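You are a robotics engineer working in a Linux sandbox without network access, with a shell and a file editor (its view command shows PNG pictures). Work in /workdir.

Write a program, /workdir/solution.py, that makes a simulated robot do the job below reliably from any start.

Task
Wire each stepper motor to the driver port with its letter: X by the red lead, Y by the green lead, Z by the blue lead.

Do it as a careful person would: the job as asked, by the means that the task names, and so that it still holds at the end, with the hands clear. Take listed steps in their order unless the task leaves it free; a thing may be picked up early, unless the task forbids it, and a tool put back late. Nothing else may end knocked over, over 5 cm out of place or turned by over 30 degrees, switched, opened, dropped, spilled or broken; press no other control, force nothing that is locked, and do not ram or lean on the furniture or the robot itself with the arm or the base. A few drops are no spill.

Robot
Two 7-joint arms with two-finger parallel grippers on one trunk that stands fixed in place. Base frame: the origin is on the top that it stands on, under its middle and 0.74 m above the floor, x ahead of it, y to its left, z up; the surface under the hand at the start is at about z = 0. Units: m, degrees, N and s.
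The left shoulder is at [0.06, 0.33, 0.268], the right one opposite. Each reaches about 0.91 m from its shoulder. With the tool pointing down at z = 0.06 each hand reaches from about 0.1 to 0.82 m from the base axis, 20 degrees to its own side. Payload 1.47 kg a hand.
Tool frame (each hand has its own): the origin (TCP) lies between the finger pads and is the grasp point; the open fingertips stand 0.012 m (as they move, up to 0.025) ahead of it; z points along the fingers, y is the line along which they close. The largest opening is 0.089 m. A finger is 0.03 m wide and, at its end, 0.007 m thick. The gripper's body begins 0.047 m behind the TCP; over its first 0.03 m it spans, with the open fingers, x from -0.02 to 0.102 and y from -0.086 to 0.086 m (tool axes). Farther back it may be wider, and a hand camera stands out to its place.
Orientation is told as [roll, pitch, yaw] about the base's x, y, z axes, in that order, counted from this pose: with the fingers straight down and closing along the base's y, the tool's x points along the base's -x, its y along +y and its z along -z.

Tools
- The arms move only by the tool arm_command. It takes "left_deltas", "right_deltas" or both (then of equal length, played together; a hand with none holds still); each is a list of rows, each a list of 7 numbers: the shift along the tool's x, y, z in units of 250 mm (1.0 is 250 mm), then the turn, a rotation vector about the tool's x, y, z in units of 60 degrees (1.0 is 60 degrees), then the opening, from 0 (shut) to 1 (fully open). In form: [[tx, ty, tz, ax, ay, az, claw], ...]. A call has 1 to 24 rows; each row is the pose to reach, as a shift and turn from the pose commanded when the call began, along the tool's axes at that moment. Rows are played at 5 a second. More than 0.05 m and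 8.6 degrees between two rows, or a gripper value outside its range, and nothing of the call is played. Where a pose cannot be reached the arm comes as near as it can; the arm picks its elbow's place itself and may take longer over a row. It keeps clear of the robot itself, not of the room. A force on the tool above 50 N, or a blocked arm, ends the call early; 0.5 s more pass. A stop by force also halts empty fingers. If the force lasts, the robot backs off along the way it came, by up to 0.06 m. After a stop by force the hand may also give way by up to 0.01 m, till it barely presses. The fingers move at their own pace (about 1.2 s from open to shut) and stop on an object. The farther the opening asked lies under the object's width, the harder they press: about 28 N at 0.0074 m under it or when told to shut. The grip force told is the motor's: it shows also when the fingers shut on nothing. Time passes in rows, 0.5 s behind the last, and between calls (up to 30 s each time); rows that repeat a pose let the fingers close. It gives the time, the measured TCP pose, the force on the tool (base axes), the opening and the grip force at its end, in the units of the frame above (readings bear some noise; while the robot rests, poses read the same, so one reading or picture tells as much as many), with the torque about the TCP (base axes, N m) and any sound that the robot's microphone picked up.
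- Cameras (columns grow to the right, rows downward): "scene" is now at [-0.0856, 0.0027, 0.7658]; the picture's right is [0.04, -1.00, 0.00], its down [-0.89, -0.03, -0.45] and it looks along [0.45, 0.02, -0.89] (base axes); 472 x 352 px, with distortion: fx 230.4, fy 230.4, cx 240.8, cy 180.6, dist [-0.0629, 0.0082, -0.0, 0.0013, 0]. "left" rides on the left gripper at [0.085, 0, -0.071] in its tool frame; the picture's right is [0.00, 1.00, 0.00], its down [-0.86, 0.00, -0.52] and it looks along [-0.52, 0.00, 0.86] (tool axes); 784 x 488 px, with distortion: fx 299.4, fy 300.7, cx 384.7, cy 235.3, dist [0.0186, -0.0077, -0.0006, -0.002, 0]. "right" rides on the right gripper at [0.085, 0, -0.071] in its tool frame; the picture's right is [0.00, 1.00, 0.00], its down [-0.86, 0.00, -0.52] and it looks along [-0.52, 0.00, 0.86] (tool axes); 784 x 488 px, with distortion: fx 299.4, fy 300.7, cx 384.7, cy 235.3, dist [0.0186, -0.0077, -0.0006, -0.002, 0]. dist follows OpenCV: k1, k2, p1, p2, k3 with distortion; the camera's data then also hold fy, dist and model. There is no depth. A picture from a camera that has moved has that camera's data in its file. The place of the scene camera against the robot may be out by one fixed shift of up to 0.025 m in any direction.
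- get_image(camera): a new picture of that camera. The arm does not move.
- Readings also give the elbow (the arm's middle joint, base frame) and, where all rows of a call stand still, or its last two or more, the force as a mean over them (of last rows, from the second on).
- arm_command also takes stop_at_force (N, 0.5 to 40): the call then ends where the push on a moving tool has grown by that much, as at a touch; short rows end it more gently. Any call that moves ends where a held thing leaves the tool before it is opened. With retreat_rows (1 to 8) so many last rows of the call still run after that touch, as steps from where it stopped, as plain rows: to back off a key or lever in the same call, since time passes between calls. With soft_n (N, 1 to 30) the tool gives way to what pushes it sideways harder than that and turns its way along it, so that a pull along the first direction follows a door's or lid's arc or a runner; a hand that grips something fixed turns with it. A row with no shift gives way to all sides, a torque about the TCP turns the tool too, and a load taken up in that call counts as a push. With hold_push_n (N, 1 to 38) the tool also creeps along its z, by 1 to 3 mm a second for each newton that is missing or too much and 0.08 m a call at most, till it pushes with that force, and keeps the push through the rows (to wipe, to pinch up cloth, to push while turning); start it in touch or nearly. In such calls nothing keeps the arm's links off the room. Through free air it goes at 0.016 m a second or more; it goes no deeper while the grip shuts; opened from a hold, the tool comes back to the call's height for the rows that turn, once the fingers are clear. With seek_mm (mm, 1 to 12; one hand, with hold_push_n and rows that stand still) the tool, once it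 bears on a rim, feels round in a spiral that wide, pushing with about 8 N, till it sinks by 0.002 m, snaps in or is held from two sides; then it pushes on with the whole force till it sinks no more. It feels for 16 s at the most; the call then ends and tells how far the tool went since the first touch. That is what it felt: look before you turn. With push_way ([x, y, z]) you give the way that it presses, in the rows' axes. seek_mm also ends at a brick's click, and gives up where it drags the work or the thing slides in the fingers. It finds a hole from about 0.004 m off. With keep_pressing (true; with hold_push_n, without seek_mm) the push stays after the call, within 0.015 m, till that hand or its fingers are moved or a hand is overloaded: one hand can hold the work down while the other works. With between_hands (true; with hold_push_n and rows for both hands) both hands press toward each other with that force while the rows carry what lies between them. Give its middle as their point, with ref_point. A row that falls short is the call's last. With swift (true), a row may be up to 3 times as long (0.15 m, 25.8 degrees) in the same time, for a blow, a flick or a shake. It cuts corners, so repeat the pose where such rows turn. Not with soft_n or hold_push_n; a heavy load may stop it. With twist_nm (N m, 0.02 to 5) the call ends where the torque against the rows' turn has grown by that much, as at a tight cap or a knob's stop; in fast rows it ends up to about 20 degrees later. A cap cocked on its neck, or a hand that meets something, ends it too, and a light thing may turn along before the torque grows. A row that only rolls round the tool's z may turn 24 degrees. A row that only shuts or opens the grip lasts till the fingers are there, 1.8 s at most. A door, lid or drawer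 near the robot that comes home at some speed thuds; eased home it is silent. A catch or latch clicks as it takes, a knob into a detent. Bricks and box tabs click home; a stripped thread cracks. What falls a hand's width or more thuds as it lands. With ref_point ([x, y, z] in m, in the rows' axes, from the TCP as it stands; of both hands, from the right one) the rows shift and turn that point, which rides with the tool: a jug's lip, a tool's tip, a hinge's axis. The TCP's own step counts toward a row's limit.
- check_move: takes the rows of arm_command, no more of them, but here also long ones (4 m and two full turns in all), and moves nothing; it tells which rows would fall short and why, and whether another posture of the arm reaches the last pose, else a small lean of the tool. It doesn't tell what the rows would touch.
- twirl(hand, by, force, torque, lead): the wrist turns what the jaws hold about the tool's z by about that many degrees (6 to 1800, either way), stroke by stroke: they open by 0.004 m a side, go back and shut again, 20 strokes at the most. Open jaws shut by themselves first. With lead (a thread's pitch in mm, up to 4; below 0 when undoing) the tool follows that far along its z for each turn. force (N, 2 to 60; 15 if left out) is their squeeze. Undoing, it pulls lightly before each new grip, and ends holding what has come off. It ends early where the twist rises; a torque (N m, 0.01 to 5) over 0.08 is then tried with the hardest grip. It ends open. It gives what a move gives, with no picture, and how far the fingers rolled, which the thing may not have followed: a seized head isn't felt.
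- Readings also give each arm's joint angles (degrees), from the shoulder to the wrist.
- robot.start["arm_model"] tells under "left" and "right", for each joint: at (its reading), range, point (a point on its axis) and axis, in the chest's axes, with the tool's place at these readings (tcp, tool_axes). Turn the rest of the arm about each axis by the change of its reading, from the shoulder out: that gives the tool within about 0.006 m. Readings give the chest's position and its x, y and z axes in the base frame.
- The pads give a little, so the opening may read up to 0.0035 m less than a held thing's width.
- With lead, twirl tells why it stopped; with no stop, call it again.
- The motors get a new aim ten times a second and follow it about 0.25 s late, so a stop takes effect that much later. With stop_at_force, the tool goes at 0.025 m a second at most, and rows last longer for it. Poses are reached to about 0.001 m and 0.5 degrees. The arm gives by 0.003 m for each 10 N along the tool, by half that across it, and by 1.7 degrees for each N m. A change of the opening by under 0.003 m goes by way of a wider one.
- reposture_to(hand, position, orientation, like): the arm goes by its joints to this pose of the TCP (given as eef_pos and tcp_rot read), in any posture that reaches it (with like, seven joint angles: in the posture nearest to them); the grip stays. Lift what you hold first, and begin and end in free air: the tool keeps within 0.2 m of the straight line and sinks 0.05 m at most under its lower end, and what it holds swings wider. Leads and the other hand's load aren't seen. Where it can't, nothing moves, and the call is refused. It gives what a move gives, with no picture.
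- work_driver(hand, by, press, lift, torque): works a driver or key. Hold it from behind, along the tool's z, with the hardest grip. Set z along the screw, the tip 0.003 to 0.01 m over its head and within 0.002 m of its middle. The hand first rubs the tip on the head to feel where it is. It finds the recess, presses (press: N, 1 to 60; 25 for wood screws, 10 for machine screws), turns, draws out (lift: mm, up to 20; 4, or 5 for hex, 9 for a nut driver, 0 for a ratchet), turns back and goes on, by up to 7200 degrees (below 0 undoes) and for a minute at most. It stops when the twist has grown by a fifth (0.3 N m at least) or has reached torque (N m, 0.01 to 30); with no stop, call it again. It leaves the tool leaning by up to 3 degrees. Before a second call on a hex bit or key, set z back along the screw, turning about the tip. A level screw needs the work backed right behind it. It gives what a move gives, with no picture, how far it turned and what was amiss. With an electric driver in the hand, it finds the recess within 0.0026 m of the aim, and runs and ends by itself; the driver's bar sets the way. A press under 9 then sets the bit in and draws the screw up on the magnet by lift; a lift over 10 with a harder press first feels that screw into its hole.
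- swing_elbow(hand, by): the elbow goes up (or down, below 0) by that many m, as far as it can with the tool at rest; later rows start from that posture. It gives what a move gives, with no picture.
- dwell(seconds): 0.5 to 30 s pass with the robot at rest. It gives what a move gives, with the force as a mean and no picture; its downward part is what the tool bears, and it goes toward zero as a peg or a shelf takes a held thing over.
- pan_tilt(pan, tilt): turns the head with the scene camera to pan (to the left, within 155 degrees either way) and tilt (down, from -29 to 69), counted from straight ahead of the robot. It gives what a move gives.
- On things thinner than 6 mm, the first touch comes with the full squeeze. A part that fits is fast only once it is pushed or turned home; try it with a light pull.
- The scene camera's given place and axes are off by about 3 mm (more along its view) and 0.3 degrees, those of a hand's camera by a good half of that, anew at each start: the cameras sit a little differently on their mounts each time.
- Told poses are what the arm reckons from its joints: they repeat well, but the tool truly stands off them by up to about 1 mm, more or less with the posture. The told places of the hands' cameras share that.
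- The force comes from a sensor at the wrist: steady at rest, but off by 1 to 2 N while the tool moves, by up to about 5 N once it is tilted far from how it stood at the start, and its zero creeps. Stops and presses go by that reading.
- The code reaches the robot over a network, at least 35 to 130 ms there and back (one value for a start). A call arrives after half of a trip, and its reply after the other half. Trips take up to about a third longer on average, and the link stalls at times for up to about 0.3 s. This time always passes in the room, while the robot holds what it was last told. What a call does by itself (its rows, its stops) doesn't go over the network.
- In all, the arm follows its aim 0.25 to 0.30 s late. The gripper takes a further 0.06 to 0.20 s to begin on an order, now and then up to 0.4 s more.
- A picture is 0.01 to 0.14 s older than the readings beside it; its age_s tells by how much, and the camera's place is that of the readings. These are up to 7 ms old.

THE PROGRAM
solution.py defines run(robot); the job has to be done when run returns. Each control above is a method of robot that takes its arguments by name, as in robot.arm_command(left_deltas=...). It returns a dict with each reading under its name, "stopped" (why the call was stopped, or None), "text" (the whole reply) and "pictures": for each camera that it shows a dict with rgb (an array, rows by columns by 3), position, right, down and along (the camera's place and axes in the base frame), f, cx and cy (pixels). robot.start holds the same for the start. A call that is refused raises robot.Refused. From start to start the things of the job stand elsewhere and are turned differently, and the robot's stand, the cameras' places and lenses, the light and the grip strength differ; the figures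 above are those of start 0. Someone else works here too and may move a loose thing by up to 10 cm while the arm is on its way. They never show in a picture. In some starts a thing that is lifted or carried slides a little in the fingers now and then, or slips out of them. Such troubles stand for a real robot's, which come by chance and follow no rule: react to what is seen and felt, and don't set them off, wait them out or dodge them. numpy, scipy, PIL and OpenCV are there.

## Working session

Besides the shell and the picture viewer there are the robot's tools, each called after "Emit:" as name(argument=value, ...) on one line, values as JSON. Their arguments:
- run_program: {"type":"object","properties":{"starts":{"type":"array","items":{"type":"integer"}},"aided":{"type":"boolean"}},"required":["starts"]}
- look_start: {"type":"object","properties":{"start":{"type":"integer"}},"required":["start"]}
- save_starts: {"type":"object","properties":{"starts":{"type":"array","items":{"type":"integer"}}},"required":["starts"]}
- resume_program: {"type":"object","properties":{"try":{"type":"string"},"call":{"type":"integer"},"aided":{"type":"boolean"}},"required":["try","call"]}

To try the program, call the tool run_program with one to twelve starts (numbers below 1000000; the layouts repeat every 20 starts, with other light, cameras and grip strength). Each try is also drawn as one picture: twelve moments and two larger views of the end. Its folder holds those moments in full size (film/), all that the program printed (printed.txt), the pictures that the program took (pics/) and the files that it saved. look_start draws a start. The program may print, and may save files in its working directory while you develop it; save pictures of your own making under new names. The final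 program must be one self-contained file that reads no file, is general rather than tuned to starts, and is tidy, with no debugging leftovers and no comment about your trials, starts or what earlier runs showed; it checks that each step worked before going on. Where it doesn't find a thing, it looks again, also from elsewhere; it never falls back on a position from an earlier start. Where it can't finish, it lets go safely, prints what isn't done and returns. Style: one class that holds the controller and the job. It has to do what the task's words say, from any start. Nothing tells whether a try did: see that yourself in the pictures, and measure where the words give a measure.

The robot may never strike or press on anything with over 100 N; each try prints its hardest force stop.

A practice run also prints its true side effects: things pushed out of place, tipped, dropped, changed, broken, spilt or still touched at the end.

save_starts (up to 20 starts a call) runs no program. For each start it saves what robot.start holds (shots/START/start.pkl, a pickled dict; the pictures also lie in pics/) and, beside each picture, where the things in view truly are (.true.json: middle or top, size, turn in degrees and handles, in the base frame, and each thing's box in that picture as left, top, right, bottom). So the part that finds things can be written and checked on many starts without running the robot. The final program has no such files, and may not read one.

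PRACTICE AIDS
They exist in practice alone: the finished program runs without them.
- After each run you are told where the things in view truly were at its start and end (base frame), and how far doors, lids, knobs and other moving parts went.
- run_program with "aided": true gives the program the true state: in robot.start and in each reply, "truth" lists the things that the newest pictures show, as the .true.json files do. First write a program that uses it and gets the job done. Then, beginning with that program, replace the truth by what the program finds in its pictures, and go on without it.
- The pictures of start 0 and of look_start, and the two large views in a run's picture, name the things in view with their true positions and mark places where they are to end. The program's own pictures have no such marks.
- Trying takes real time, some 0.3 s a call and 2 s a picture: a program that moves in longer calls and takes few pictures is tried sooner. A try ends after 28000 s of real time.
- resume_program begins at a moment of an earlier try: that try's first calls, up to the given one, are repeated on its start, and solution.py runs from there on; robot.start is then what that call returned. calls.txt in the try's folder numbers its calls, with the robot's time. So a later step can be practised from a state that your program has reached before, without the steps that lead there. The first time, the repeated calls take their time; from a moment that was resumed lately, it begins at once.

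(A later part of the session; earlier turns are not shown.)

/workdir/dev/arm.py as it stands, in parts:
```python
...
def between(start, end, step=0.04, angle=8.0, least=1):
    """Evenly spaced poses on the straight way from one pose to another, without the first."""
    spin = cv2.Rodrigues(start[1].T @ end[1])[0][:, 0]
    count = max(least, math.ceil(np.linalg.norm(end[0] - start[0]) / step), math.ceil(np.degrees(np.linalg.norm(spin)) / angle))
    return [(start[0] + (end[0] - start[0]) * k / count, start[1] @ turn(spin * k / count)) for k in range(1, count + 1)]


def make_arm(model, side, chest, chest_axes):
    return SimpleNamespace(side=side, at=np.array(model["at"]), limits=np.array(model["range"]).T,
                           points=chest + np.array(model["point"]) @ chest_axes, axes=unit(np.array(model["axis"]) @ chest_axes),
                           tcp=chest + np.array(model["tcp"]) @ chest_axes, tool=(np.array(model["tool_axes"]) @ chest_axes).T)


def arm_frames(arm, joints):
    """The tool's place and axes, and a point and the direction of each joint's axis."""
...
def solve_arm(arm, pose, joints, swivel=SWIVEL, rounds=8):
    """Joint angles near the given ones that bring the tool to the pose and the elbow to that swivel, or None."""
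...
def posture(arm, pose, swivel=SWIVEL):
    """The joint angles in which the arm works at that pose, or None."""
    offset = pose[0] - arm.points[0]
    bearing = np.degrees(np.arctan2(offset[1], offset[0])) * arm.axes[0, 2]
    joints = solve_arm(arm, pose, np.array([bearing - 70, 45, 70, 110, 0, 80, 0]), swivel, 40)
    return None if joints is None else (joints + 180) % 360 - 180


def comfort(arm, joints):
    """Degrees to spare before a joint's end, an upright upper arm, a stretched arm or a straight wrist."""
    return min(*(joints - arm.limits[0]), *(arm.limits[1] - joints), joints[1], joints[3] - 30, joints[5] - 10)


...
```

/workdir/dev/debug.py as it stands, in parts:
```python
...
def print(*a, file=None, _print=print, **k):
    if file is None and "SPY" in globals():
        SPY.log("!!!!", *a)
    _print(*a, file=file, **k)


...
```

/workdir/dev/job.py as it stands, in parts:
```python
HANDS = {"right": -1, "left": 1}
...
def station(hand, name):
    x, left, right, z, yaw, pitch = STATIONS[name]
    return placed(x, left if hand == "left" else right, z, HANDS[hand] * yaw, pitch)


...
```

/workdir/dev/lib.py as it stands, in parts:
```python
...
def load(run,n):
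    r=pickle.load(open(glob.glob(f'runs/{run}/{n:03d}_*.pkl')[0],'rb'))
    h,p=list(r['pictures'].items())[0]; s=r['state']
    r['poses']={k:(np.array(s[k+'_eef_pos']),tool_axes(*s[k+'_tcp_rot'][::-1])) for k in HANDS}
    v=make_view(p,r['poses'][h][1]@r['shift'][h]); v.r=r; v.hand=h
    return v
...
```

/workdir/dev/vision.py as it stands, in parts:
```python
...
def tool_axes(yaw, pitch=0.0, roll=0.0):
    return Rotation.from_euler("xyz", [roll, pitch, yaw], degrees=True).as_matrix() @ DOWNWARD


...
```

```bash
cd /workdir; cat dev/vision.py; cat dev/arm.py; cat dev/build.sh; cat dev/lg.sh
```

```text
import contextlib
import itertools
import math
from collections import Counter
from types import SimpleNamespace

import cv2
import numpy as np
from scipy.ndimage import map_coordinates
from scipy.optimize import least_squares
from scipy.spatial.transform import Rotation

UP = np.array([0.0, 0.0, 1.0])
DOWNWARD = np.diag([-1.0, 1.0, -1.0])


def unit(v):
    return v / np.linalg.norm(v, axis=-1, keepdims=True)


def turn(vector):
    return cv2.Rodrigues(np.asarray(vector, float))[0]


def tool_axes(yaw, pitch=0.0, roll=0.0):
    return Rotation.from_euler("xyz", [roll, pitch, yaw], degrees=True).as_matrix() @ DOWNWARD


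def make_view(picture, shift=0.0):
    u, _, vt = np.linalg.svd(np.array([picture["right"], picture["down"], picture["along"]]).T)
    lens = np.array([[picture["f"], 0, picture["cx"]], [0, picture.get("fy", picture["f"]), picture["cy"]], [0, 0, 1]])
    rgb = np.asarray(picture["rgb"], np.float32)
    return SimpleNamespace(rgb=rgb, grey=rgb.mean(axis=2), at=np.array(picture["position"]) + shift, axes=u @ vt,
                           lens=lens, dist=np.array(picture.get("dist", [0.0] * 5), float), masks={})


def project(view, points):
    local = (np.asarray(points, float) - view.at) @ view.axes
    depth = np.maximum(local[..., 2], 1e-3)
    x, y = np.clip(local[..., 0] / depth, -1.8, 1.8), np.clip(local[..., 1] / depth, -1.3, 1.3)
    k1, k2, p1, p2, k3 = view.dist
    r2 = x * x + y * y
    gain = 1 + r2 * (k1 + r2 * (k2 + r2 * k3))
    u = x * gain + 2 * p1 * x * y + p2 * (r2 + 2 * x * x)
    v = y * gain + p1 * (r2 + 2 * y * y) + 2 * p2 * x * y
    return np.stack([view.lens[0, 0] * u + view.lens[0, 2], view.lens[1, 1] * v + view.lens[1, 2]], axis=-1)


def sample(image, pixels, outside=0.0):
    return map_coordinates(image, [pixels[..., 1], pixels[..., 0]], order=1, cval=outside)


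STROKES = {
    "X": [[(-5.3, -2.2), (5.3, 2.2)], [(-5.3, 2.2), (5.3, -2.2)]],
    "Y": [[(-5.3, -2.2), (1.0, 0.0), (-5.3, 2.2)], [(1.0, 0.0), (5.3, 0.0)]],
    "Z": [[(-5.3, -1.8), (-5.3, 1.9), (5.3, -1.9), (5.3, 1.9)]],
    "E": [[(-5.3, 1.8), (-5.3, -1.6), (5.3, -1.6), (5.3, 1.8)], [(0.0, -1.6), (0.0, 1.2)]],
}
BOXES = {
    "motor": SimpleNamespace(letters="XYZ", pitch=0.126, top=0.0385, label=0.0153, setback=0.023),
    "driver": SimpleNamespace(letters="XYZE", pitch=0.042, top=0.0345, label=0.0165, setback=0.0294),
}


def level(yaw):
    """The level unit vectors ahead and to the left for a yaw in degrees."""
    c, s = np.cos(np.radians(yaw)), np.sin(np.radians(yaw))
    return np.array([c, s, 0.0]), np.array([-s, c, 0.0])


def top_view(view, centre, yaw, half, cell):
    """The picture redrawn on the level plane through centre, and the place of each of its cells."""
    ahead, left = level(yaw)
    rows, columns = (np.arange(-round(h / cell), round(h / cell) + 1) * cell for h in half)
    places = centre + rows[:, None, None] * ahead + columns[None, :, None] * left
    pixels = project(view, places).astype(np.float32)
    return cv2.remap(view.rgb, pixels[..., 0], pixels[..., 1], cv2.INTER_LINEAR), places


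def label_pattern(letter, size, cell, yaw=0.0):
    """A light square with a dark letter on a dark ground, as a top view shows it."""
    fine, count = 8, 2 * round(0.0105 / cell) + 1
    canvas = np.zeros((count * fine, count * fine), np.uint8)
    spin = turn([0, 0, np.radians(yaw)])[:2, :2]

    def pixels(points):
        return np.int32(np.round((np.array(points) @ spin.T * size / 16.5 / cell * fine + (count * fine - 1) / 2)[:, ::-1]))

    cv2.fillPoly(canvas, [pixels([(-8.25, -8.25), (-8.25, 8.25), (8.25, 8.25), (8.25, -8.25)])], 255)
    cv2.polylines(canvas, [pixels(s) for s in STROKES[letter]], False, 0, round(0.13 * size / cell * fine))
    small = cv2.resize(canvas.astype(np.float32), (count, count), interpolation=cv2.INTER_AREA)
    return cv2.GaussianBlur(small, (0, 0), 0.0005 / cell)


def likeness(image, pattern):
    return np.pad(cv2.matchTemplate(image, pattern, cv2.TM_CCOEFF_NORMED), [(size // 2,) * 2 for size in pattern.shape])


def find_label(view, box, place, yaw, reach=0.005):
    """The label within reach of place: its middle, how well it matches, and how like each letter it is."""
    cell = 0.0005
    image, places = top_view(view, place, yaw, (reach + 0.011,) * 2, cell)
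    red = np.ascontiguousarray(image[..., 0])
    patterns = {letter: label_pattern(letter, box.label, cell) for letter in box.letters}
    score = np.max([likeness(red, pattern) for pattern in patterns.values()], axis=0)
    i, j = np.unravel_index(np.argmax(score), score.shape)
    if score[i, j] <= 0:
        return SimpleNamespace(place=place, score=0.0, letters=dict.fromkeys(box.letters, 0.0))
    shift = [(c - a) / (2 * (2 * b - a - c) + 1e-9) for a, b, c in (score[i - 1:i + 2, j], score[i, j - 1:j + 2])]
    letters = {letter: float(likeness(red, pattern[8:-8, 11:-11])[i - 1:i + 2, j - 1:j + 2].max())
               for letter, pattern in patterns.items()}
    return SimpleNamespace(place=places[i, j] + cell * np.dot(shift, level(yaw)), score=float(score[i, j]), letters=letters)


def find_row(view, box):
    """The row of labels on the rig or on the driver: its yaw and the place of each letter, or None."""
    cell, count = 0.001, len(box.letters)
    image, places = top_view(view, np.array([0.27, 0.06, box.top]), 0.0, (0.21, 0.33), cell)
    red = image[..., 0] + np.random.default_rng(0).normal(0, 1, image.shape[:2]).astype(np.float32)
    slots = (np.arange(count) - (count - 1) / 2) * box.pitch
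    best = (0.0,)
    for coarse in range(-27, 28, 9):
        score = np.max([likeness(red, label_pattern(c, box.label, cell, coarse)) for c in box.letters], axis=0)
        score = cv2.dilate(np.maximum(score, 0) ** 2, np.ones((3, 3)))
        for yaw in np.arange(coarse - 4.0, coarse + 5.0):
            steps = np.round(slots[:, None] * level(yaw)[1][:2] / cell).astype(int)
            total = sum(np.roll(score, -step, axis=(0, 1)) for step in steps)
            if total.max() > best[0]:
                best = (total.max(), yaw, places[np.unravel_index(np.argmax(total), total.shape)])
    if len(best) == 1:
        return None
    _, yaw, middle = best
    labels = [find_label(view, box, middle + slot * level(yaw)[1], yaw) for slot in slots]
    scores = np.array([label.score for label in labels])
    readings = sorted((sum(label.letters[c] for label, c in zip(labels, order)), order)
                      for order in itertools.permutations(box.letters))
    if np.sum(scores > 0.72) < count - 1 or readings[-1][0] - readings[-2][0] < 0.04:
        return None
    along, middle = np.polyfit(slots, [label.place for label in labels], 1, w=np.maximum(scores - 0.65, 1e-3))
    if abs(np.linalg.norm(along) - 1) > 0.03:
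        return None
    return SimpleNamespace(yaw=np.degrees(np.arctan2(-along[0], along[1])), middle=middle, score=scores.mean(),
                           labels={c: middle + slot * along for c, slot in zip(readings[-1][1], slots)})


def finger_outline(gap):
    """Points on the outline of the open fingers in the tool frame, and beside each a point just outside."""
    edges = [((0.015, 0.0032, 0.011), (0.015, 0.006, 0.011), (0, 0, 1)),
             ((0.011, 0.0, 0.0109), (-0.009, 0.0, 0.0109), (0, -1, 1)),
             ((-0.0144, 0.0, 0.008), (-0.0144, 0.0, -0.008), (-1, -1, 0)),
             ((0.015, 0.0077, 0.0105), (0.015, 0.0077, 0.001), (1, 1, 0))]
    ends = np.array([[a, b] for a, b, _ in edges]) + [0, gap / 2, 0]
    outward = np.array([o for *_, o in edges], float)
    return np.concatenate([ends, ends * [1, -1, 1]]), np.concatenate([outward, outward * [1, -1, 1]])


def camera_shift(picture, place, axes, gap):
    """How far the hand's camera truly sits off its told place, in tool axes, judged by the open fingers."""
    view = make_view(picture)
    image = cv2.GaussianBlur(view.grey, (0, 0), 0.6)
    ends, outward = finger_outline(gap)
    points = np.linspace(ends[:, 0], ends[:, 1], 8, axis=1)

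    def pixels(local, shift):
        return project(view, place + (local - shift) @ axes.T)

    tangent = unit(pixels(ends[:, 1], 0) - pixels(ends[:, 0], 0))
    normal = tangent[:, ::-1] * [1, -1]
    normal *= np.sign(np.sum(normal * (pixels(ends[:, 0] + 1e-3 * outward, 0) - pixels(ends[:, 0], 0)), axis=1))[:, None]
    shift = np.zeros(3)
    for reach in (14.0, 5.0, 2.5):
        steps = np.arange(-reach - 1, reach + 1.01, 0.1)
        start = pixels(points, shift)
        profile = sample(image, start[:, :, None] + steps[:, None] * normal[:, None, None]).mean(axis=1)
        rise = profile[:, 20:] - profile[:, :-20]
        if reach > 3:
            rise /= profile[:, :-20] + 20
        offset = steps[10:-10][np.argmax(rise, axis=1)]

        def misfit(trial):
            return np.einsum("epi,ei->e", pixels(points, trial) - start, normal) / 8 - offset

        fit = least_squares(misfit, shift, loss="soft_l1", f_scale=0.5, x_scale=1e-3)
        shift = fit.x
    return shift, fit.fun


def block(back, front, wide, high):
    return np.array(list(itertools.product((back, front), (-wide / 2, wide / 2), (-high / 2, high / 2))))


def sleeve(*rings):
    around = np.linspace(0, 2 * np.pi, 8, endpoint=False)
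    return np.array([[at, radius * np.cos(a), radius * np.sin(a)] for at, radius in rings for a in around])


# A plug's frame lies in the front face of its body: x toward the metal tip, y across its wide side.
BODY = block(-0.023, 0.0, 0.0146, 0.0126)
TIP = block(0.0, 0.0135, 0.012, 0.008)
RELIEF = sleeve((-0.023, 0.0056), (-0.034, 0.0031))
CORD = sleeve((-0.034, 0.0025), (-0.046, 0.0025))


def plug_axes(way, facing):
    """The axes of a plug that points along way and turns its broad face toward facing."""
    across = unit(np.cross(facing, way))
    return np.column_stack([way, across, np.cross(way, across)])


def colour_mask(view, colour):
    """For each pixel, from 0 to 1, how surely it shows the lead of that colour."""
    if colour not in view.masks:
        red, green, blue = cv2.GaussianBlur(view.rgb, (0, 0), 0.6).transpose(2, 0, 1)
        excess = {"red": 0.45 * np.minimum(red - 2 * green + blue, red - blue),
                  "green": green - np.maximum(red, blue),
                  "blue": blue - green - 0.5 * np.abs(green - red)}[colour]
        view.masks[colour] = np.clip((excess / (red + green + blue + 12) - 0.035) / 0.06, 0, 1)
    return view.masks[colour]


def outline_distance(corners, pixels):
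    """The signed distance of pixels from the convex outline of the corners, below 0 inside."""
    hull = corners[cv2.convexHull(corners.astype(np.float32), returnPoints=False)[:, 0]]
    normals = unit(np.roll(hull, -1, axis=0) - hull + 1e-9)[:, ::-1] * [1, -1]
    return np.max(normals @ pixels.T - np.sum(normals * hull, axis=1)[:, None], axis=0)


def plug_distance(view, place, axes, pixels):
    body, relief, cord, tip = (outline_distance(project(view, place + part @ axes.T), pixels)
                               for part in (BODY, RELIEF, CORD, TIP))
    if (view.at - place) @ axes[:, 0] > 0:
        body = np.maximum(body, -tip)
    return np.min([body, relief, cord], axis=0)


def fit_plug(views, colour, place, axes, margin=7):
    """Shifts and turns a plug till its outline matches the colour in all views."""
    windows = []
    for view in views:
        corners = project(view, place + np.vstack([BODY, RELIEF[:8]]) @ axes.T)
        region = np.zeros(view.grey.shape, np.uint8)
        cv2.fillConvexPoly(region, cv2.convexHull(np.int32(corners)), 1)
        rows, columns = np.nonzero(cv2.dilate(region, np.ones((2 * margin + 1,) * 2, np.uint8)))
        windows.append((view, np.column_stack([columns, rows]).astype(float), colour_mask(view, colour)[rows, columns]))
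    middle = place - 0.0115 * axes[:, 0]

    def pose(change):
        turned = axes @ turn(change[3:6] / 10)
        return middle + change[:3] / 1000 + 0.0115 * turned[:, 0], turned

    def misfit(change, blur):
        swell, offsets = change[6], change[7:].reshape(-1, 2)
        return np.concatenate([np.clip(0.5 - (plug_distance(view, *pose(change), pixels + offset) - swell) / blur, 0, 1) - seen
                               for (view, pixels, seen), offset in zip(windows, offsets)]
                              + [0.01 * change[:6], [3 * swell], 1.5 * offsets.ravel()])

    change = np.full(7 + 2 * len(views), 0.1)
    for blur in (4.0, 2.0):
        fit = least_squares(misfit, change, args=(blur,), method="lm", max_nfev=12 * len(change), ftol=1e-3)
        change = fit.x
    place, axes = pose(change)
    return SimpleNamespace(place=place, axes=axes, misfit=2 * fit.cost / (1 + sum(seen.sum() for *_, seen in windows)))


def held_plug_shift(view, colour, place, axes):
    """How far a held plug's back face shows beyond its expected place, toward the fingertips; None if it doesn't show."""
    steps = np.arange(-0.02, 0.016, 0.0001)
    lines = [[(-0.023, side, -0.0056 - step) for step in steps] for side in (-0.0055, 0.0055)]
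    seen = sample(colour_mask(view, colour), project(view, place + np.array(lines) @ axes.T)).min(axis=0)
    edge = np.convolve(seen, np.repeat([-1 / 60, 0, 1 / 60], [60, 1, 60]), "same")
    return steps[np.argmax(edge)] if edge.max() > 0.7 else None


def thick_spots(views, colour, low, high):
    """Places between the corners low and high at which the lead is as thick as a plug in all views."""
    depths = [cv2.distanceTransform(np.uint8(colour_mask(v, colour) > 0.5), cv2.DIST_L2, 5) for v in views]
    first = views[0]
    rows, columns = np.nonzero((depths[0] >= 2.5) & (depths[0] >= cv2.dilate(depths[0], np.ones((3, 3))) - 0.5))
    if not len(rows):
        return []
    pixels = np.column_stack([columns, rows]).astype(float)[::1 + len(rows) // 1500]
    flat = cv2.undistortPoints(pixels[:, None], first.lens, first.dist)[:, 0]
    rays = np.column_stack([flat, np.ones(len(flat))]) @ first.axes.T
    points = (first.at + rays[:, None] * np.arange(0.08, 0.6, 0.002)[:, None]).reshape(-1, 3)
    points = points[np.all((points > low) & (points < high), axis=1)]
    radii = np.array([sample(d, project(v, points)) * ((points - v.at) @ v.axes[:, 2]) / v.lens[0, 0]
                      for v, d in zip(views, depths)])
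    radius = np.where(radii.max(axis=0) < 0.014, radii.min(axis=0), 0)
    spots = []
    while len(spots) < 5 and radius.max(initial=0) > 0.0046:
        near = np.linalg.norm(points - points[np.argmax(radius)], axis=1) < 0.022
        spots.append(points[near & (radius > 0.85 * radius.max())].mean(axis=0))
        radius[near] = 0
    return spots


def find_plugs(views, colour, low, high, limit=0.12):
    """The poses of the plugs of that colour between the corners low and high, the best match first."""
    ways = unit(np.random.default_rng(0).normal(size=(1500, 3)))
    steps = np.array([-22, -18, -10, -7, 7, 10, 14, 18, 22, 26, 30]) / 1000
    plugs = []
    for spot in thick_spots(views, colour, low, high):
        points = spot - ways[:, None] * steps[:, None]
        seen = np.mean([sample(colour_mask(v, colour), project(v, points)) for v in views], axis=0)
        score = seen @ np.where(steps < -0.015, -1.0, 1.0)
        guesses = []
        for _ in range(3):
            near = ways @ ways[np.argmax(score)] > 0.6
            way = unit(ways[near & (score > score.max() - 0.15)].mean(axis=0))
            guesses.append(fit_plug(views, colour, spot + 0.0115 * way, plug_axes(way, UP + [0.01, 0, 0])))
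            score[near] = -9
            if guesses[-1].misfit < 0.05:
                break
        rough = min(guesses, key=lambda plug: plug.misfit)
        fits = [fit_plug(views, colour, rough.place, rough.axes @ turn([roll, 0, 0]), 4) for roll in np.radians([0, 45, 90, 135])]
        plugs.append(min(fits, key=lambda plug: plug.misfit))
    plugs.sort(key=lambda plug: plug.misfit)
    return [(plug.place, plug.axes) for i, plug in enumerate(plugs)
            if plug.misfit < limit and all(np.linalg.norm(plug.place - better.place) > 0.026 for better in plugs[:i])]


# Degrees by which an elbow is kept outward from its highest place: clear of the cords and of things on the desk.
SWIVEL = 45


def between(start, end, step=0.04, angle=8.0, least=1):
    """Evenly spaced poses on the straight way from one pose to another, without the first."""
    spin = cv2.Rodrigues(start[1].T @ end[1])[0][:, 0]
    count = max(least, math.ceil(np.linalg.norm(end[0] - start[0]) / step), math.ceil(np.degrees(np.linalg.norm(spin)) / angle))
    return [(start[0] + (end[0] - start[0]) * k / count, start[1] @ turn(spin * k / count)) for k in range(1, count + 1)]


def make_arm(model, side, chest, chest_axes):
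    return SimpleNamespace(side=side, at=np.array(model["at"]), limits=np.array(model["range"]).T,
                           points=chest + np.array(model["point"]) @ chest_axes, axes=unit(np.array(model["axis"]) @ chest_axes),
                           tcp=chest + np.array(model["tcp"]) @ chest_axes, tool=(np.array(model["tool_axes"]) @ chest_axes).T)


def arm_frames(arm, joints):
    """The tool's place and axes, and a point and the direction of each joint's axis."""
    spin, shift, points, axes = np.eye(3), np.zeros(3), [], []
    for point, axis, change in zip(arm.points, arm.axes, np.radians(joints - arm.at)):
        points.append(spin @ point + shift)
        axes.append(spin @ axis)
        spin = spin @ turn(axis * change)
        shift = points[-1] - spin @ point
    return spin @ arm.tcp + shift, spin @ arm.tool, np.array(points), np.array(axes)


def elbow_swivel(arm, points):
    """The elbow's angle about the line from shoulder to wrist, and the way in which it moves as that grows."""
    line, elbow = unit(points[5] - points[0]), points[3] - points[0]
    outward = unit(np.cross(UP, line)) * arm.side
    return np.degrees(np.arctan2(elbow @ outward, elbow @ np.cross(line, outward) * arm.side)), np.cross(elbow, line) * arm.side


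def solve_arm(arm, pose, joints, swivel=SWIVEL, rounds=8):
    """Joint angles near the given ones that bring the tool to the pose and the elbow to that swivel, or None."""
    for _ in range(rounds):
        place, tool, points, axes = arm_frames(arm, joints)
        angle, swing = elbow_swivel(arm, points)
        error = np.concatenate([pose[0] - place, 0.3 * cv2.Rodrigues(pose[1] @ tool.T)[0][:, 0],
                                [np.radians(swivel - angle) * np.linalg.norm(swing)]])
        if np.linalg.norm(error) < 0.002:
            return joints
        jacobian = np.vstack([np.cross(axes, place - points).T, 0.3 * axes.T,
                              np.cross(axes, points[3] - points) @ unit(swing) * (np.arange(7) < 3)])
        change = jacobian.T @ np.linalg.solve(jacobian @ jacobian.T + 1e-4 * np.eye(7), error)
        joints = joints + np.degrees(change) * min(1.0, 0.4 / np.abs(change).max())
    return None


def posture(arm, pose, swivel=SWIVEL):
    """The joint angles in which the arm works at that pose, or None."""
    offset = pose[0] - arm.points[0]
    bearing = np.degrees(np.arctan2(offset[1], offset[0])) * arm.axes[0, 2]
    joints = solve_arm(arm, pose, np.array([bearing - 70, 45, 70, 110, 0, 80, 0]), swivel, 40)
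    return None if joints is None else (joints + 180) % 360 - 180


def comfort(arm, joints):
    """Degrees to spare before a joint's end, an upright upper arm, a stretched arm or a straight wrist."""
    return min(*(joints - arm.limits[0]), *(arm.limits[1] - joints), joints[1], joints[3] - 30, joints[5] - 10)


def follow(arm, joints, way):
    """The least that the arm has to spare as it goes along the way from these joint angles."""
    spare = math.inf
    for pose in [way[0]] + [pose for leg in itertools.pairwise(way) for pose in between(*leg, 0.07, 20.0)]:
        joints = joints if joints is None else solve_arm(arm, pose, joints)
        if joints is None or (spare := min(spare, comfort(arm, joints))) <= 0:
            return 0.0
    return spare


def spare_along(arm, way):
    return follow(arm, posture(arm, way[0]), way)
cd /workdir
if [ "$1" = final ]; then cat dev/vision.py dev/arm.py dev/job.py > solution.py; else cat dev/vision.py dev/arm.py dev/job.py dev/debug.py > solution.py; fi
python3 -m py_compile solution.py
# compact log view: run [pattern]
sed -E 's/ +/ /g; s/\[ /[/g; s/ \]/]/g; s/the force on the tool changed.*( t[0-9.]+)$/FORCE\1/; s/it sank and bears.*(HEARD.*)$/sank \1/; s/.stop_at_force./saf/; s/.hold_push_n./push/' /workdir/runs/$1/log.txt | grep -E "${2:-.}" | cut -c1-${3:-210}
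```

```bash
cd /workdir; cat dev/debug.py; cat dev/t23.py; cat dev/pk.py; cat dev/lib.py; ls runs; python3 dev/t23.py 020 | cut -c1-900
```

```text
import pickle, traceback, sys, time
np.set_printoptions(precision=1, suppress=True, linewidth=250)


class Spy:
    def __init__(self, robot):
        self._r = robot; self.start = robot.start; self.Refused = robot.Refused
        self.f = open("log.txt", "w"); self.n = 0; self.calls = 0; self.job = None; self.t0 = time.process_time()

    def log(self, *a):
        print(*a, file=self.f, flush=True)

    def where(self):
        names = [f.name for f in traceback.extract_stack() if hasattr(Wiring, f.name) and f.name not in ("run", "command", "move", "look", "__init__", "wire", "step", "take", "look_round")]
        return ">".join(names)

    def __getattr__(self, name):
        def call(**k):
            self.calls += 1
            try:
                r = getattr(self._r, name)(**k)
            except Exception as e:
                self.log(self.calls, self.where(), name, "REFUSED", e); raise
            head = f"{self.calls} {self.where()}"
            if name == "check_move":
                if "every row" not in r["text"]:
                    self.log(head, "CHECK", r["text"][:260])
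            elif name == "get_image":
                self.n += 1; j = self.job
                keep = dict(r, state={a: b for a, b in j.state.items() if a not in ("pictures", "arm_model")}, shift=j.camera_shifts, grips=dict(j.grips), rows={a: vars(b) for a, b in j.rows.items()})
                pickle.dump(keep, open(f"{self.n:03d}_{self.where().split('>')[0]}_{k['camera'][0]}.pkl", "wb"))
                self.log(head, "PIC", self.n, k["camera"])
                if "catch" in self.where() and r.get("truth"):
                    self.log("     true", [(t["centre"], t["yaw"], t["tilt"]) for t in r["truth"] if t["name"] == LEADS[j.letter] + " plug" and t["centre"][2] < 0.3])
                for h in j.grips:
                    p, R = compose(j.pose(h), j.grips[h]); c = p - 0.0047 * R[:, 0]
                    T = [t for t in r.get("truth") or [] if t["name"].endswith("plug") and np.linalg.norm(t["centre"] - c) < 0.03]
                    for t in T:
                        self.log("     held", h, "true-believed(tool mm)", (t["centre"] - c) @ j.pose(h)[1] * 1000, "tilt", t["tilt"], "believed", round(np.degrees(np.arccos(abs(R[2, 0]))), 1))
            else:
                hands = [h for h in HANDS if h + "_deltas" in k or k.get("hand") == h]
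                out = [f"{h[0]} {np.array(r[h + '_eef_pos']) * 1000} {np.int32(np.round(r[h + '_tcp_rot']))} F{np.array(r[h + '_ft_force'])} g{r[h + '_finger_gap'] * 1000:.1f} j{np.int32(r[h + '_joint angles'])} s{elbow_swivel(self.job.arms[h], arm_frames(self.job.arms[h], np.array(r[h + '_joint angles']))[2])[0]:.0f}" for h in hands]
                opts = {a: b for a, b in k.items() if a in ("stop_at_force", "hold_push_n", "seek_mm", "soft_n")}
                self.log(head, "" if name == "arm_command" else name, " | ".join(out), opts or "", (r.get("stopped") or "")[:90], ("HEARD " + str(r["heard"])) if r.get("heard") else "", f"t{r['t']}")
            return r
        return call


def watch(name, show):
    inner = globals()[name]

    def outer(*a, **k):
        r = inner(*a, **k)
        if sys._getframe(1).f_code.co_name not in ("find_plugs", "find_row"):
            SPY.log("    ", name, show(r, *a))
        return r
    globals()[name] = outer


def plug_text(p):
    return f"{p.place * 1000} a{p.axes[:, 0] * 100} w{p.axes[:, 1] * 100} m{p.misfit:.3f}"


FITS = []
_fit_plug = fit_plug


def fit_plug(*a):
    FITS.append(_fit_plug(*a)); return FITS[-1]


def found_text(r, *a):
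    t = " | ".join(plug_text(next(f for f in FITS if f.place is p[0])) for p in r) or f"none; best {min([f.misfit for f in FITS], default=9):.3f}"
    FITS.clear(); return t


watch("find_plugs", found_text)
watch("held_plug_shift", lambda r, *a: r and round(r * 1000, 1))
watch("find_row", lambda r, *a: r and f"{''.join(r.labels)} {r.middle * 1000} yaw {r.yaw:.1f} s{r.score:.2f}")
watch("find_label", lambda r, v, b, p, *a: f"{(r.place - p) * 1000} s{r.score:.2f} " + " ".join(f"{c}{s:.2f}" for c, s in r.letters.items()))


def print(*a, file=None, _print=print, **k):
    if file is None and "SPY" in globals():
        SPY.log("!!!!", *a)
    _print(*a, file=file, **k)


def PATIENCE_DEV():
    globals()["PATIENCE"] = 7


def run(robot):
    global SPY
    SPY = Spy(robot)
    SPY.job = job = Wiring(SPY)
    try:
        PATIENCE_DEV()
        job.run()
    except Exception:
        SPY.log(traceback.format_exc()); print(traceback.format_exc()[-500:])
    SPY.log("cpu", time.process_time() - SPY.t0)
import re,glob,sys
for d in sorted(glob.glob(f'runs/{sys.argv[1]}_*')):
    print('==',d[5:])
    out=[]; first=False
    L=open(d+'/log.txt').read().split('\n')
    for i,l in enumerate(L):
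        l=re.sub(r' +',' ',l).replace('[ ','[')
        m=re.match(r'(\d+) (\S+) (?:\S+ )?([lr]) \[([^\]]*)\] \[([^\]]*)\] F\[([^\]]*)\] g([\d.]+)',l)
        if m and m[2]=='pick>close_on>set_fingers': out.append(f'\n PICK {m[1]} {m[3]} {m[7]}')
        if m and m[2]=='catch>hang': hang=m[5].split()[1]; first=True
        if m and m[2].endswith('straighten>set_fingers'): out.append(f'pinch{m[1]}(g{m[7]})'); first=True
        if l.startswith(' true') and first:
            t=re.findall(r", (-?[\d.]+)\)",l); out.append(f"[tilt {chr(44).join(t)}]"); first=False
        if m and m[2]=='catch>close_on>set_fingers': out.append(f'C{m[1]}{m[3]}({m[5]}) g{m[7]}')
        if l.startswith('!!!!'): out.append('!'+l[14:].replace('the ','')[:26])
        if 'HEARD snap' in l: out.append('SNAP')
    print(' '.join(out))
import sys,cv2,numpy as np,pickle
out=sys.argv[1]; cols=int(sys.argv[2]); k=float(sys.argv[3]); ims=[]
for f in sys.argv[4:]:
    r=pickle.load(open(f,'rb')); p=list(r['pictures'].values())[0]
    im=np.ascontiguousarray(cv2.resize(p['rgb'],None,fx=k,fy=k,interpolation=cv2.INTER_AREA)[:,:,::-1])
    cv2.putText(im,f[5:-4],(5,15),0,0.5,(0,255,255),1); ims.append(im)
while len(ims)%cols: ims.append(ims[0]*0)
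cv2.imwrite(out,np.vstack([np.hstack(ims[i:i+cols]) for i in range(0,len(ims),cols)]))
import pickle,glob,sys,time,json,re
exec(open('dev/vision.py').read()); exec(open('dev/arm.py').read()); exec(open('dev/job.py').read())
np.set_printoptions(precision=1,suppress=True,linewidth=200)
def load(run,n):
    r=pickle.load(open(glob.glob(f'runs/{run}/{n:03d}_*.pkl')[0],'rb'))
    h,p=list(r['pictures'].items())[0]; s=r['state']
    r['poses']={k:(np.array(s[k+'_eef_pos']),tool_axes(*s[k+'_tcp_rot'][::-1])) for k in HANDS}
    v=make_view(p,r['poses'][h][1]@r['shift'][h]); v.r=r; v.hand=h
    return v
def crop(v,place,axes=None,half=45,k=4,mask=None,parts=None):
    c=project(v,place-(0 if axes is None else 0.011*axes[:,0]))
    M=np.array([[k,0,k*(half-c[0])],[0,k,k*(half-c[1])]])
    src=v.rgb[:,:,::-1] if mask is None else np.dstack([colour_mask(v,mask)*255]*3)
    im=np.ascontiguousarray(np.uint8(np.clip(cv2.warpAffine(np.ascontiguousarray(src),M,(2*half*k,)*2,flags=cv2.INTER_CUBIC),0,255)))
    if axes is not None:
        for part in parts or (BODY,TIP,RELIEF):
            q=(project(v,place+part@axes.T)-c+half)*k
            cv2.polylines(im,[np.int32(cv2.convexHull(q.astype(np.float32))*8)],True,(0,255,255),1,cv2.LINE_AA,3)
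    return im
def sheet(ims,cols,out='view/a.png'):
    ims=list(ims)
    while len(ims)%cols: ims.append(ims[0]*0)
    cv2.imwrite(out,np.vstack([np.hstack(ims[i:i+cols]) for i in range(0,len(ims),cols)]))
def tplugs(v,colour): return [t for t in v.r.get('truth') or [] if t['name']==colour+' plug']
002_start1
003_start3
004_start3
005_start3
006_start3
007_start20
007_start21
007_start22
007_start24
007_start25
007_start26
007_start28
007_start29
007_start32
007_start34
007_start35
007_start39
008_start3
009_start3
010_start3
011_start3
012_start3
013_start3
014_start0
014_start3
015_start100
015_start101
015_start102
015_start103
015_start104
015_start105
015_start106
015_start107
015_start108
015_start109
015_start110
015_start111
016_start106
017_start106
018_start100
018_start101
018_start102
018_start103
018_start104
018_start105
018_start106
018_start107
018_start108
018_start109
018_start110
018_start111
019_start100
019_start101
019_start102
019_start103
019_start104
019_start105
019_start106
019_start107
019_start108
019_start109
019_start110
019_start111
020_start100
020_start101
020_start102
020_start103
020_start104
020_start105
020_start106
020_start107
020_start108
020_start109
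020_start110
020_start111
== 020_start100

 PICK 33 l 15.2 [tilt 34] pinch64(g0.0) [tilt 34] pinch83(g0.0) [tilt 35] pinch102(g0.0) !plug keeps hanging askew. [tilt 34] pinch127(g0.0) [tilt 35] pinch146(g0.0) [tilt 35] pinch165(g0.0) !plug keeps hanging askew. [tilt 34] pinch188(g0.0) [tilt 35] pinch207(g0.0) [tilt 35] pinch226(g0.0) !plug keeps hanging askew. [tilt 34] pinch251(g0.0) [tilt 34] pinch270(g0.0) [tilt 35] pinch289(g0.0) !plug keeps hanging askew. [tilt 34] pinch317(g0.0) [tilt 34] pinch336(g0.0) [tilt 35] pinch355(g0.0) !plug keeps hanging askew. [tilt 34] pinch378(g0.0) [tilt 34] pinch397(g0.0) [tilt 35] pinch416(g0.0) !plug keeps hanging askew. [tilt 34] pinch441(g0.0) [tilt 35] pinch460(g0.0) [tilt 35] pinch479(g0.0) !plug keeps hanging askew.
== 020_start101

 PICK 33 l 14.8 [tilt 1] !blue plug is not where it  [tilt 8] C87r(20 63 -31) g15.2 [tilt 66] pinch130(g3.6) [tilt 44] pinch149(g4.0) [tilt 31] C178l(-27 35 6) g15.2 !a move was stopped. [tilt 37] !blue plug is not where it  [tilt 28] pinch225(g4.0) [tilt 27] pinch244(g4.0) [tilt 27] C272l(-31 41 -2) g14.8 !a move was stopped. !a plug slipped out of fing 
 PICK 310 l 13.3 [tilt 37] pinch345(g3.6) [tilt 32] pinch364(g3.6) [tilt 31] pinch383(g3.6) !plug keeps hanging askew. [tilt 33] pinch406(g3.6) [tilt 31] pinch425(g3.6) [tilt 31] C455r(-16 33 -80) g0.0 !fingers missed plug.
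== 020_start102

 PICK 36 l 15.0 [tilt 10] C79r(22 64 -34) g15.0 [tilt 65] pinch119(g3.5) [tilt 53] pinch138(g3.8) [tilt 33] pinch157(g3.8) !plug keeps hanging askew. [tilt 31] pinch182(g3.8) [tilt 27] pinch201(g3.8) [tilt 27] C230l(-23 37 12) g15.0 !a plug sits badly in finge [tilt 25] pinch273(g3.8) [tilt 25] pinch292(g3.5) [tilt 25] C321l(-24 40 16) g15.0 !a plug sits badly in finge [tilt 27] pinch365(g3.8) [tilt 25] pinch384(g3.5) [tilt 25] C413l(-26 40 16) g15.0 SNAP SNAP 
 PICK 503 l 15.0 [tilt 7] C542r(-19 64 -68) g14.7 [tilt 67] !green plug is not where it [tilt 60] pinch592(g3.8) [tilt 47] pinch611(g3.5) [tilt 28] C641l(51 74 132) g14.7 SNAP !plug did not snap home. !plug did not snap home. !plug did not snap home.
== 020_start103

 PICK 33 l 15.2 [tilt 8] C74r(-20 64 -70) g14.8 [tilt 45] !blue plug is not where it  [tilt 52] pinch124(g3.9) [tilt 42] pinch143(g3.5) [tilt 31] C175l(71 77 147) g15.2 SNAP !plug did not snap home. !a pose is out of reach. !a pose is out of reach. !a pose is out of reach. !a pose is out of reach. !a pose is out of reach.
== 020_start104

 PICK 33 l 14.8 [tilt 31] pinch63(g3.6) [tilt 28] pinch82(g3.6) [tilt 28] C111r(-53 50 -112) g15.1 [tilt 58] pinch150(g4.1) [tilt 35] pinch170(g4.1) [tilt 27] C198l(-32 40 0) g15.1 SNAP !plug did not snap home. SNAP 
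 PICK 312 r 14.8 [tilt 8] C355l(-15 61 27) g14.8 [tilt 59] pinch399(g0.0) [tilt 58] pinch418(g0.0) [tilt 58] pinch437(g0.0) !plug keeps hanging askew. [tilt 58] pinch462(g0.9) [tilt 58] pinch481(g0.0) [tilt 58] pinch500(g0.0) !plug keeps hanging askew. [tilt 59] pinch525(g2.0) [tilt 58] pinch544(g0.0) [tilt 58] pinch563(g0.0) !plug keeps hanging askew. [tilt 59] pinch588(g2.7) [tilt 58] pinch607(g0.0) [tilt 58] pinch626(g0.0) !plug keeps hanging askew. [tilt 58] pinch651(g2.7) [tilt 58] pinch670(g0.0) [tilt 58] pinch689(g0.0) !plug keeps hanging askew. [tilt 59] pinch714(g2.0) [tilt 58] pinch733(g0.0) [tilt 58] pinch752(g0.0) !plug keeps hanging askew.
== 020_start105

 PICK 33 l 14.8 [tilt 25] pinch67(g3.5) [tilt 20] C96r(-45 56 -94) g15.2 [tilt 70] pinch136(g3.9) [tilt 53] pinch155(g3.5) [tilt 45] pinch174(g3.5) !plug keeps hanging askew. [tilt 44] pinch199(g3.5) [tilt 41] pinch218(g3.5) [tilt 39] pinch237(g3.5) !plug keeps hanging askew. [tilt 41] pinch268(g3.1) [tilt 40] pinch287(g3.1) [tilt 39] pinch306(g3.5) !plug keeps hanging askew. [tilt 40] pinch331(g3.5) [tilt 39] pinch351(g3.5) [tilt 38] pinch370(g3.5) !plug keeps hanging askew. [tilt 40] pinch395(g3.5) [tilt 39] pinch414(g3.5) [tilt 38] pinch433(g3.5) !plug keeps hanging askew. [tilt 39] pinch464(g3.1) [tilt 38] pinch484(g3.5) [tilt 37] pinch503(g3.5) !plug keeps hanging askew. [tilt 39] pinch528(g3.5) [tilt 38] pinch547(g3.5) [tilt 37] pinch566(g3.5) !plug keeps hanging askew.
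== 020_start106

 PICK 39 l 15.1 [tilt 18] C82r(-42 60 -83) g15.1 [tilt 61] pinch122(g3.6) [tilt 33] pinch141(g3.6) [tilt 29] C169l(-27 36 -3) g15.1 SNAP SNAP 
 PICK 255 l 15.1 [tilt 8] C300r(20 62 -30) g15.1 [tilt 69] pinch345(g3.6) [tilt 66] pinch364(g4.0) [tilt 63] pinch383(g3.6) !plug keeps hanging askew. [tilt 56] pinch406(g4.0) [tilt 39] pinch425(g4.0) [tilt 31] C454l(-27 34 6) g15.1 !a move was stopped. [tilt 24] pinch489(g0.0) [tilt 29] pinch509(g4.0) [tilt 28] C538l(-30 39 1) g14.9 !a move was stopped. [tilt 30] pinch580(g4.0) [tilt 28] pinch600(g4.0) [tilt 28] C629l(-31 40 4) g14.9 !a move was stopped. [tilt 29] pinch674(g4.0) [tilt 28] pinch694(g4.0) [tilt 28] C723l(-33 40 6) g15.1 SNAP SNAP 
 PICK 815 l 15.1 [tilt 8] C860r(20 64 -32) g14.9 [tilt 75] pinch904(g3.6) [tilt 74] pinch923(g3.6) [tilt 74] pinch942(g3.6) !plug keeps hanging askew. [tilt 75] pinch970(g3.6) [tilt 74] pinch989(g3.6) [tilt 74] pinch1008(g3.6) !plug keeps hanging askew. [tilt 76] pinch1033(g3.6) [tilt 74] pinch1052(g3.6) [tilt 74] pinch1071(g3.6) !plug keeps hanging askew.
== 020_start107

 PICK 33 l 15.2 [tilt 17] C76r(-36 60 -91) g15.2 [tilt 62] pinch117(g4.0) [tilt 59] pinch136(g4.0) [tilt 33] pinch155(g3.6) !plug keeps hanging askew. [tilt 32] pinch179(g4.0) [tilt 25] pinch198(g3.6) [tilt 25] C228l(-21 40 15) g15.2 SNAP SNAP 
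 PICK 310 r 15.2 [tilt 9] C352l(-17 61 39) g14.9 !a plug slipped out of fing [tilt 8] C394l(-19 63 31) g14.9 [tilt 71] pinch432(g0.0) [tilt 65] pinch451(g3.6) [tilt 52] pinch470(g3.6) !plug keeps hanging askew. [tilt 39] pinch495(g4.0) [tilt 33] pinch514(g3.6) [tilt 32] pinch533(g3.6) !plug keeps hanging askew. [tilt 31] pinch557(g4.0) [tilt 31] pinch577(g4.0) [tilt 31] C607r(38 81 -39) g15.2 [tilt 24] pinch657(g4.0) [tilt 23] !a pose is out of reach. [tilt 24] C710r(-48 58 -80) g12.8 !hanging plug would not sit [tilt 23] pinch738(g3.6) [tilt 22] C768r(5 78 -76) g14.9 SNAP !a move was stopped.
== 020_start108

 PICK 38 l 15.1 [tilt 6] C79r(-21 64 -69) g15.1 [tilt 57] !blue plug is not where it  [tilt 61] pinch129(g4.0) [tilt 43] pinch148(g3.6) [tilt 29] C178l(58 75 137) g15.1 SNAP SNAP 
 PICK 264 l 15.1 [tilt 7] C307r(19 64 -32) g15.1 [tilt 64] pinch350(g4.0) [tilt 40] pinch369(g4.0) [tilt 34] pinch388(g4.0) !plug keeps hanging askew. [tilt 32] pinch413(g3.6) [tilt 30] pinch432(g3.6) [tilt 30] C463l(-28 36 11) g15.1 SNAP SNAP 
 PICK 548 r 14.8 [tilt 9] C590l(-17 61 31) g15.1 [tilt 60] pinch630(g4.0) [tilt 28] pinch650(g4.0) [tilt 26] C679r(-33 43 -89) g12.8 !hanging plug would not sit [tilt 27] pinch707(g3.6) [tilt 28] pinch726(g3.6) [tilt 27] C755r(25 39 -22) g14.8 !a plug sits badly in finge !a plug slipped out of fing [tilt 28] pinch799(g4.0) [tilt 26] pinch818(g4.0) [tilt 26] C847r(23 39 -22) g0.0 !fingers missed plug. [tilt 27] pinch872(g4.0) [tilt 27] pinch891(g3.6) [tilt 26] C920r(23 39 -22) g0.0 !fingers missed plug.
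== 020_start109

 PICK 32 l 15.0 [tilt 6] C74r(-21 65 -64) g15.3 [tilt 58] pinch114(g0.0) [tilt 65] pinch133(g3.7) [tilt 38] pinch153(g3.7) !plug keeps hanging askew. [tilt 32] pinch176(g4.1) [tilt 31] pinch195(g4.1) [tilt 27] !blue plug is not where it  [tilt 29] pinch245(g3.7) [tilt 28] pinch264(g3.7) [tilt 27] !blue plug is not where it  [tilt 29] pinch312(g4.1) [tilt 27] pinch331(g4.1) [tilt 26] !blue plug is not where it  [tilt 27] pinch376(g4.1) [tilt 27] pinch395(g4.1) [tilt 27] !blue plug is not where it  [tilt 29] pinch444(g3.7) [tilt 27] pinch464(g3.7) [tilt 27] !a pose is out of reach. [tilt 26] pinch504(g0.0) [tilt 28] pinch524(g3.7) [tilt 27] !a pose is out of reach.
== 020_start110

 PICK 33 l 15.2 [tilt 26] pinch67(g4.0) [tilt 24] C96r(-52 52 -102) g15.2 [tilt 59] pinch137(g4.0) [tilt 34] pinch156(g3.6) [tilt 27] C184l(-33 41 7) g15.2 SNAP SNAP 
 PICK 266 r 15.2 [tilt 7] C313l(19 63 63) g15.2 [tilt 58] pinch353(g4.0) [tilt 24] C383r(-18 80 -98) g14.8 SNAP !plug did not snap home. !plug did not snap home. !plug did not snap home. [tilt 43] pinch557(g3.6) [tilt 15] C586l(19 50 80) g15.2 SNAP SNAP 
 PICK 667 r 15.2 [tilt 6] C712l(18 63 66) g14.8 [tilt 63] pinch752(g3.6) [tilt 26] C784r(-20 80 -100) g15.2 [tilt 18] C838r(15 47 -34) g15.2 SNAP !plug did not snap home. !plug did not snap home. !plug did not snap home. [tilt 47] pinch972(g4.0) [tilt 27] pinch992(g3.6) [tilt 17] C1021r(44 61 -4) g15.2 !a plug sits badly in finge
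== 020_start111

 PICK 33 l 15.2 [tilt 17] C77r(-37 60 -90) g15.2 [tilt 75] pinch118(g4.0) [tilt 56] pinch137(g4.0) [tilt 44] pinch156(g3.5) !plug keeps hanging askew. [tilt 43] pinch180(g4.0) [tilt 41] pinch200(g4.0) [tilt 40] pinch219(g3.5) !plug keeps hanging askew. [tilt 41] pinch250(g3.3) [tilt 40] pinch269(g3.5) [tilt 39] pinch288(g3.5) !plug keeps hanging askew. [tilt 41] pinch313(g4.0) [tilt 40] pinch332(g3.5) [tilt 39] pinch351(g3.5) !plug keeps hanging askew. [tilt 41] pinch374(g4.0) [tilt 39] pinch393(g4.0) [tilt 38] pinch412(g3.5) !plug keeps hanging askew. [tilt 40] pinch443(g3.5) [tilt 40] pinch462(g3.5) [tilt 39] pinch481(g3.5) !plug keeps hanging askew. [tilt 41] pinch506(g4.0) [tilt 40] pinch526(g3.5) [tilt 39] pinch545(g3.5) !plug keeps hanging askew.
```

View /workdir/start0/pics/000_scene.png

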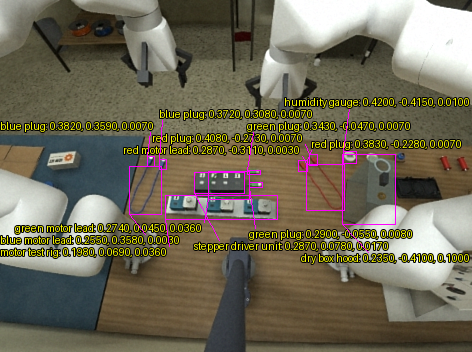

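```bash
cd /workdir; cat dev/t24.py; cat > dev/t25.py <<'E'
exec(open('dev/lib.py').read())
S=pickle.load(open(sorted(glob.glob('shots/*/start.pkl'))[0],'rb'))
chest=np.array(S["chest position"]),np.array(S["chest axes"])
arms={h:make_arm(S["arm_model"][h],s,*chest) for h,s in HANDS.items()}
def table(h,pos,yaws,pitches,start):
    arm=arms[h]; s=HANDS[h]
    print(h,pos,'rows pitch, cols own yaw',list(yaws))
    for p in pitches:
        row=[]
        for y in yaws:
            way=[start,(np.array(pos),tool_axes(s*50,20))]
            for yy in np.linspace(50,y,4)[1:]: way.append((np.array(pos),tool_axes(s*yy,20)))
            way.append((np.array(pos),tool_axes(s*y,p)))
            j=posture(arm,way[0]); ok=True
            for pose in [q for leg in itertools.pairwise(way) for q in between(*leg,0.05,12)]:
                j=solve_arm(arm,pose,j)
                if j is None: break
            row.append('    -              ' if j is None else f'{comfort(arm,j):4.0f}({j[4]:4.0f}{j[5]:4.0f}{j[6]:5.0f})')
        print(f'{p:4d}',''.join(row))
if __name__=='__main__':
  for h in HANDS:
    table(h,(0.40,0,0.30),range(30,211,30),range(45,151,15),station(h,'catch'))
    j=posture(arms[h],station(h,'catch')); print(j, arm_frames(arms[h],j)[2]*1000)
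E
python3 dev/t25.py
```

```text
exec(open('dev/lib.py').read())
st=pickle.load(open(sorted(glob.glob('shots/*/start.pkl'))[0],'rb'))
chest=np.array(st["chest position"]), np.array(st["chest axes"])
arms={h:make_arm(st['arm_model'][h],s,*chest) for h,s in HANDS.items()}
for h,ym in (('left',-0.04),('left',0.09),('right',0.09),('right',0.22)):
    way=[placed(0.375,ym+0.1*HANDS[h],0.15,25*HANDS[h],65)]+[placed(0.19+a,ym+0.075*HANDS[h],z,15*HANDS[h],p) for a,z,p in ((0.04, 0.29, 30), (-0.05, 0.22, 15), (-0.05, 0.15, 15), (0.07, 0.15, 45))]
    print(h,ym,spare_along(arms[h],way),[np.int32(posture(arms[h],p)) for p in way[1:4]])
print(arms['left'].limits)
right (0.4, 0, 0.3) rows pitch, cols own yaw [30, 60, 90, 120, 150, 180, 210]
  45   41(   4  88 -102)  40(   6  60  -82)  23(  -7  33  -48)  15( -57  25   20)  39( -82  51   72)  43( -82  84  102)  38( -74 107  125)
  60   44(  15  92 -107)  41(  22  59  -96)  12(  23  22  -77)  -4( -98   6   53)  31(-107  48   91)  42( -97  92  112)  40( -85 117  130)
  75   49(  25  97 -111)  42(  37  63 -110)  15(  63  25 -117)  -6(-181   9  141)  25(-132  54  110)  36(-111 103  120)  42( -94 128  133)
  90   54(  35 102 -114)  45(  50  69 -122)  29(  84  39 -142) -30(-205  30  160)  19(-155  68  124)  31(-126 116  126)  40(-105 138  135)
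 105   59(  45 106 -116)  44(  59  78 -131)  18(  91  56 -157) -44(-219  55  162)  -2(-177  89  132)  30(-142 129  129)  29(-116 149  134)
 120   55(  54 111 -119)  36(  67  88 -139)   8(  93  74 -167) -57(-232  79  159) -24(-199 110  133)  13(-162 143  127)  19(-134 159  128)
 135   50(  63 116 -121)  29(  74  99 -146)   1(  92  91 -174) -69(-244  99  154) -46(-221 124  127) -19(-194 151  113)   7(-168 167  107)
 150   47(  73 123 -123)  24(  80 112 -151)  -5(  92 109 -180) -79(-254 115  150) -65(-240 132  121) -54(-229 150   95) -49(-224 163   70)
[ -37.    48.1   69.9  117.3   22.5   58.8 -113.8] [[  59.7 -330.   268. ]
 [  59.7 -330.   268. ]
 [ 234.  -461.3  463.6]
 [ 273.3 -429.1  450.3]
 [ 475.1 -181.4  304.7]
 [ 475.1 -181.4  304.7]
 [ 480.3  -79.3  235.8]]
left (0.4, 0, 0.3) rows pitch, cols own yaw [30, 60, 90, 120, 150, 180, 210]
  45   41(   4  88 -102)  40(   6  60  -82)  23(  -7  33  -48)  15( -57  25   20)  39( -82  51   72)  43( -82  84  102)  38( -74 107  125)
  60   44(  15  92 -107)  41(  22  59  -96)  12(  23  22  -77)  -4( -98   6   53)  31(-107  48   91)  42( -97  92  112)  40( -85 117  130)
  75   49(  25  97 -111)  42(  37  63 -110)  15(  63  25 -117)  -6(-181   9  141)  25(-132  54  110)  36(-111 103  120)  41( -94 128  133)
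  90   54(  35 102 -114)  45(  50  69 -122)  29(  84  39 -142) -30(-205  30  160)  19(-155  68  124)  31(-126 116  126)  40(-105 138  135)
 105   59(  45 106 -116)  44(  59  78 -131)  18(  91  56 -157) -44(-219  55  162)  -2(-177  89  132)  30(-142 129  129)  29(-116 149  134)
 120   55(  54 111 -119)  36(  67  88 -139)   8(  93  74 -167) -57(-232  79  159) -24(-199 110  133)  13(-162 143  127)  19(-134 159  128)
 135   50(  63 116 -121)  29(  74  99 -146)   1(  92  91 -174) -69(-244  99  154) -46(-221 124  127) -19(-194 151  113)   7(-168 167  107)
 150   47(  73 123 -124)  24(  80 112 -151)  -5(  92 109 -180) -79(-254 116  150) -65(-240 132  121) -54(-229 150   95) -49(-224 163   70)
[ -37.2   48.5   70.3  117.3   22.1   58.7 -113.5] [[ 59.9 330.  268. ]
 [ 59.9 330.  268. ]
 [234.6 462.6 462.3]
 [273.8 430.3 449.1]
 [475.1 181.4 304.8]
 [475.1 181.4 304.8]
 [480.3  79.  236.3]]
```

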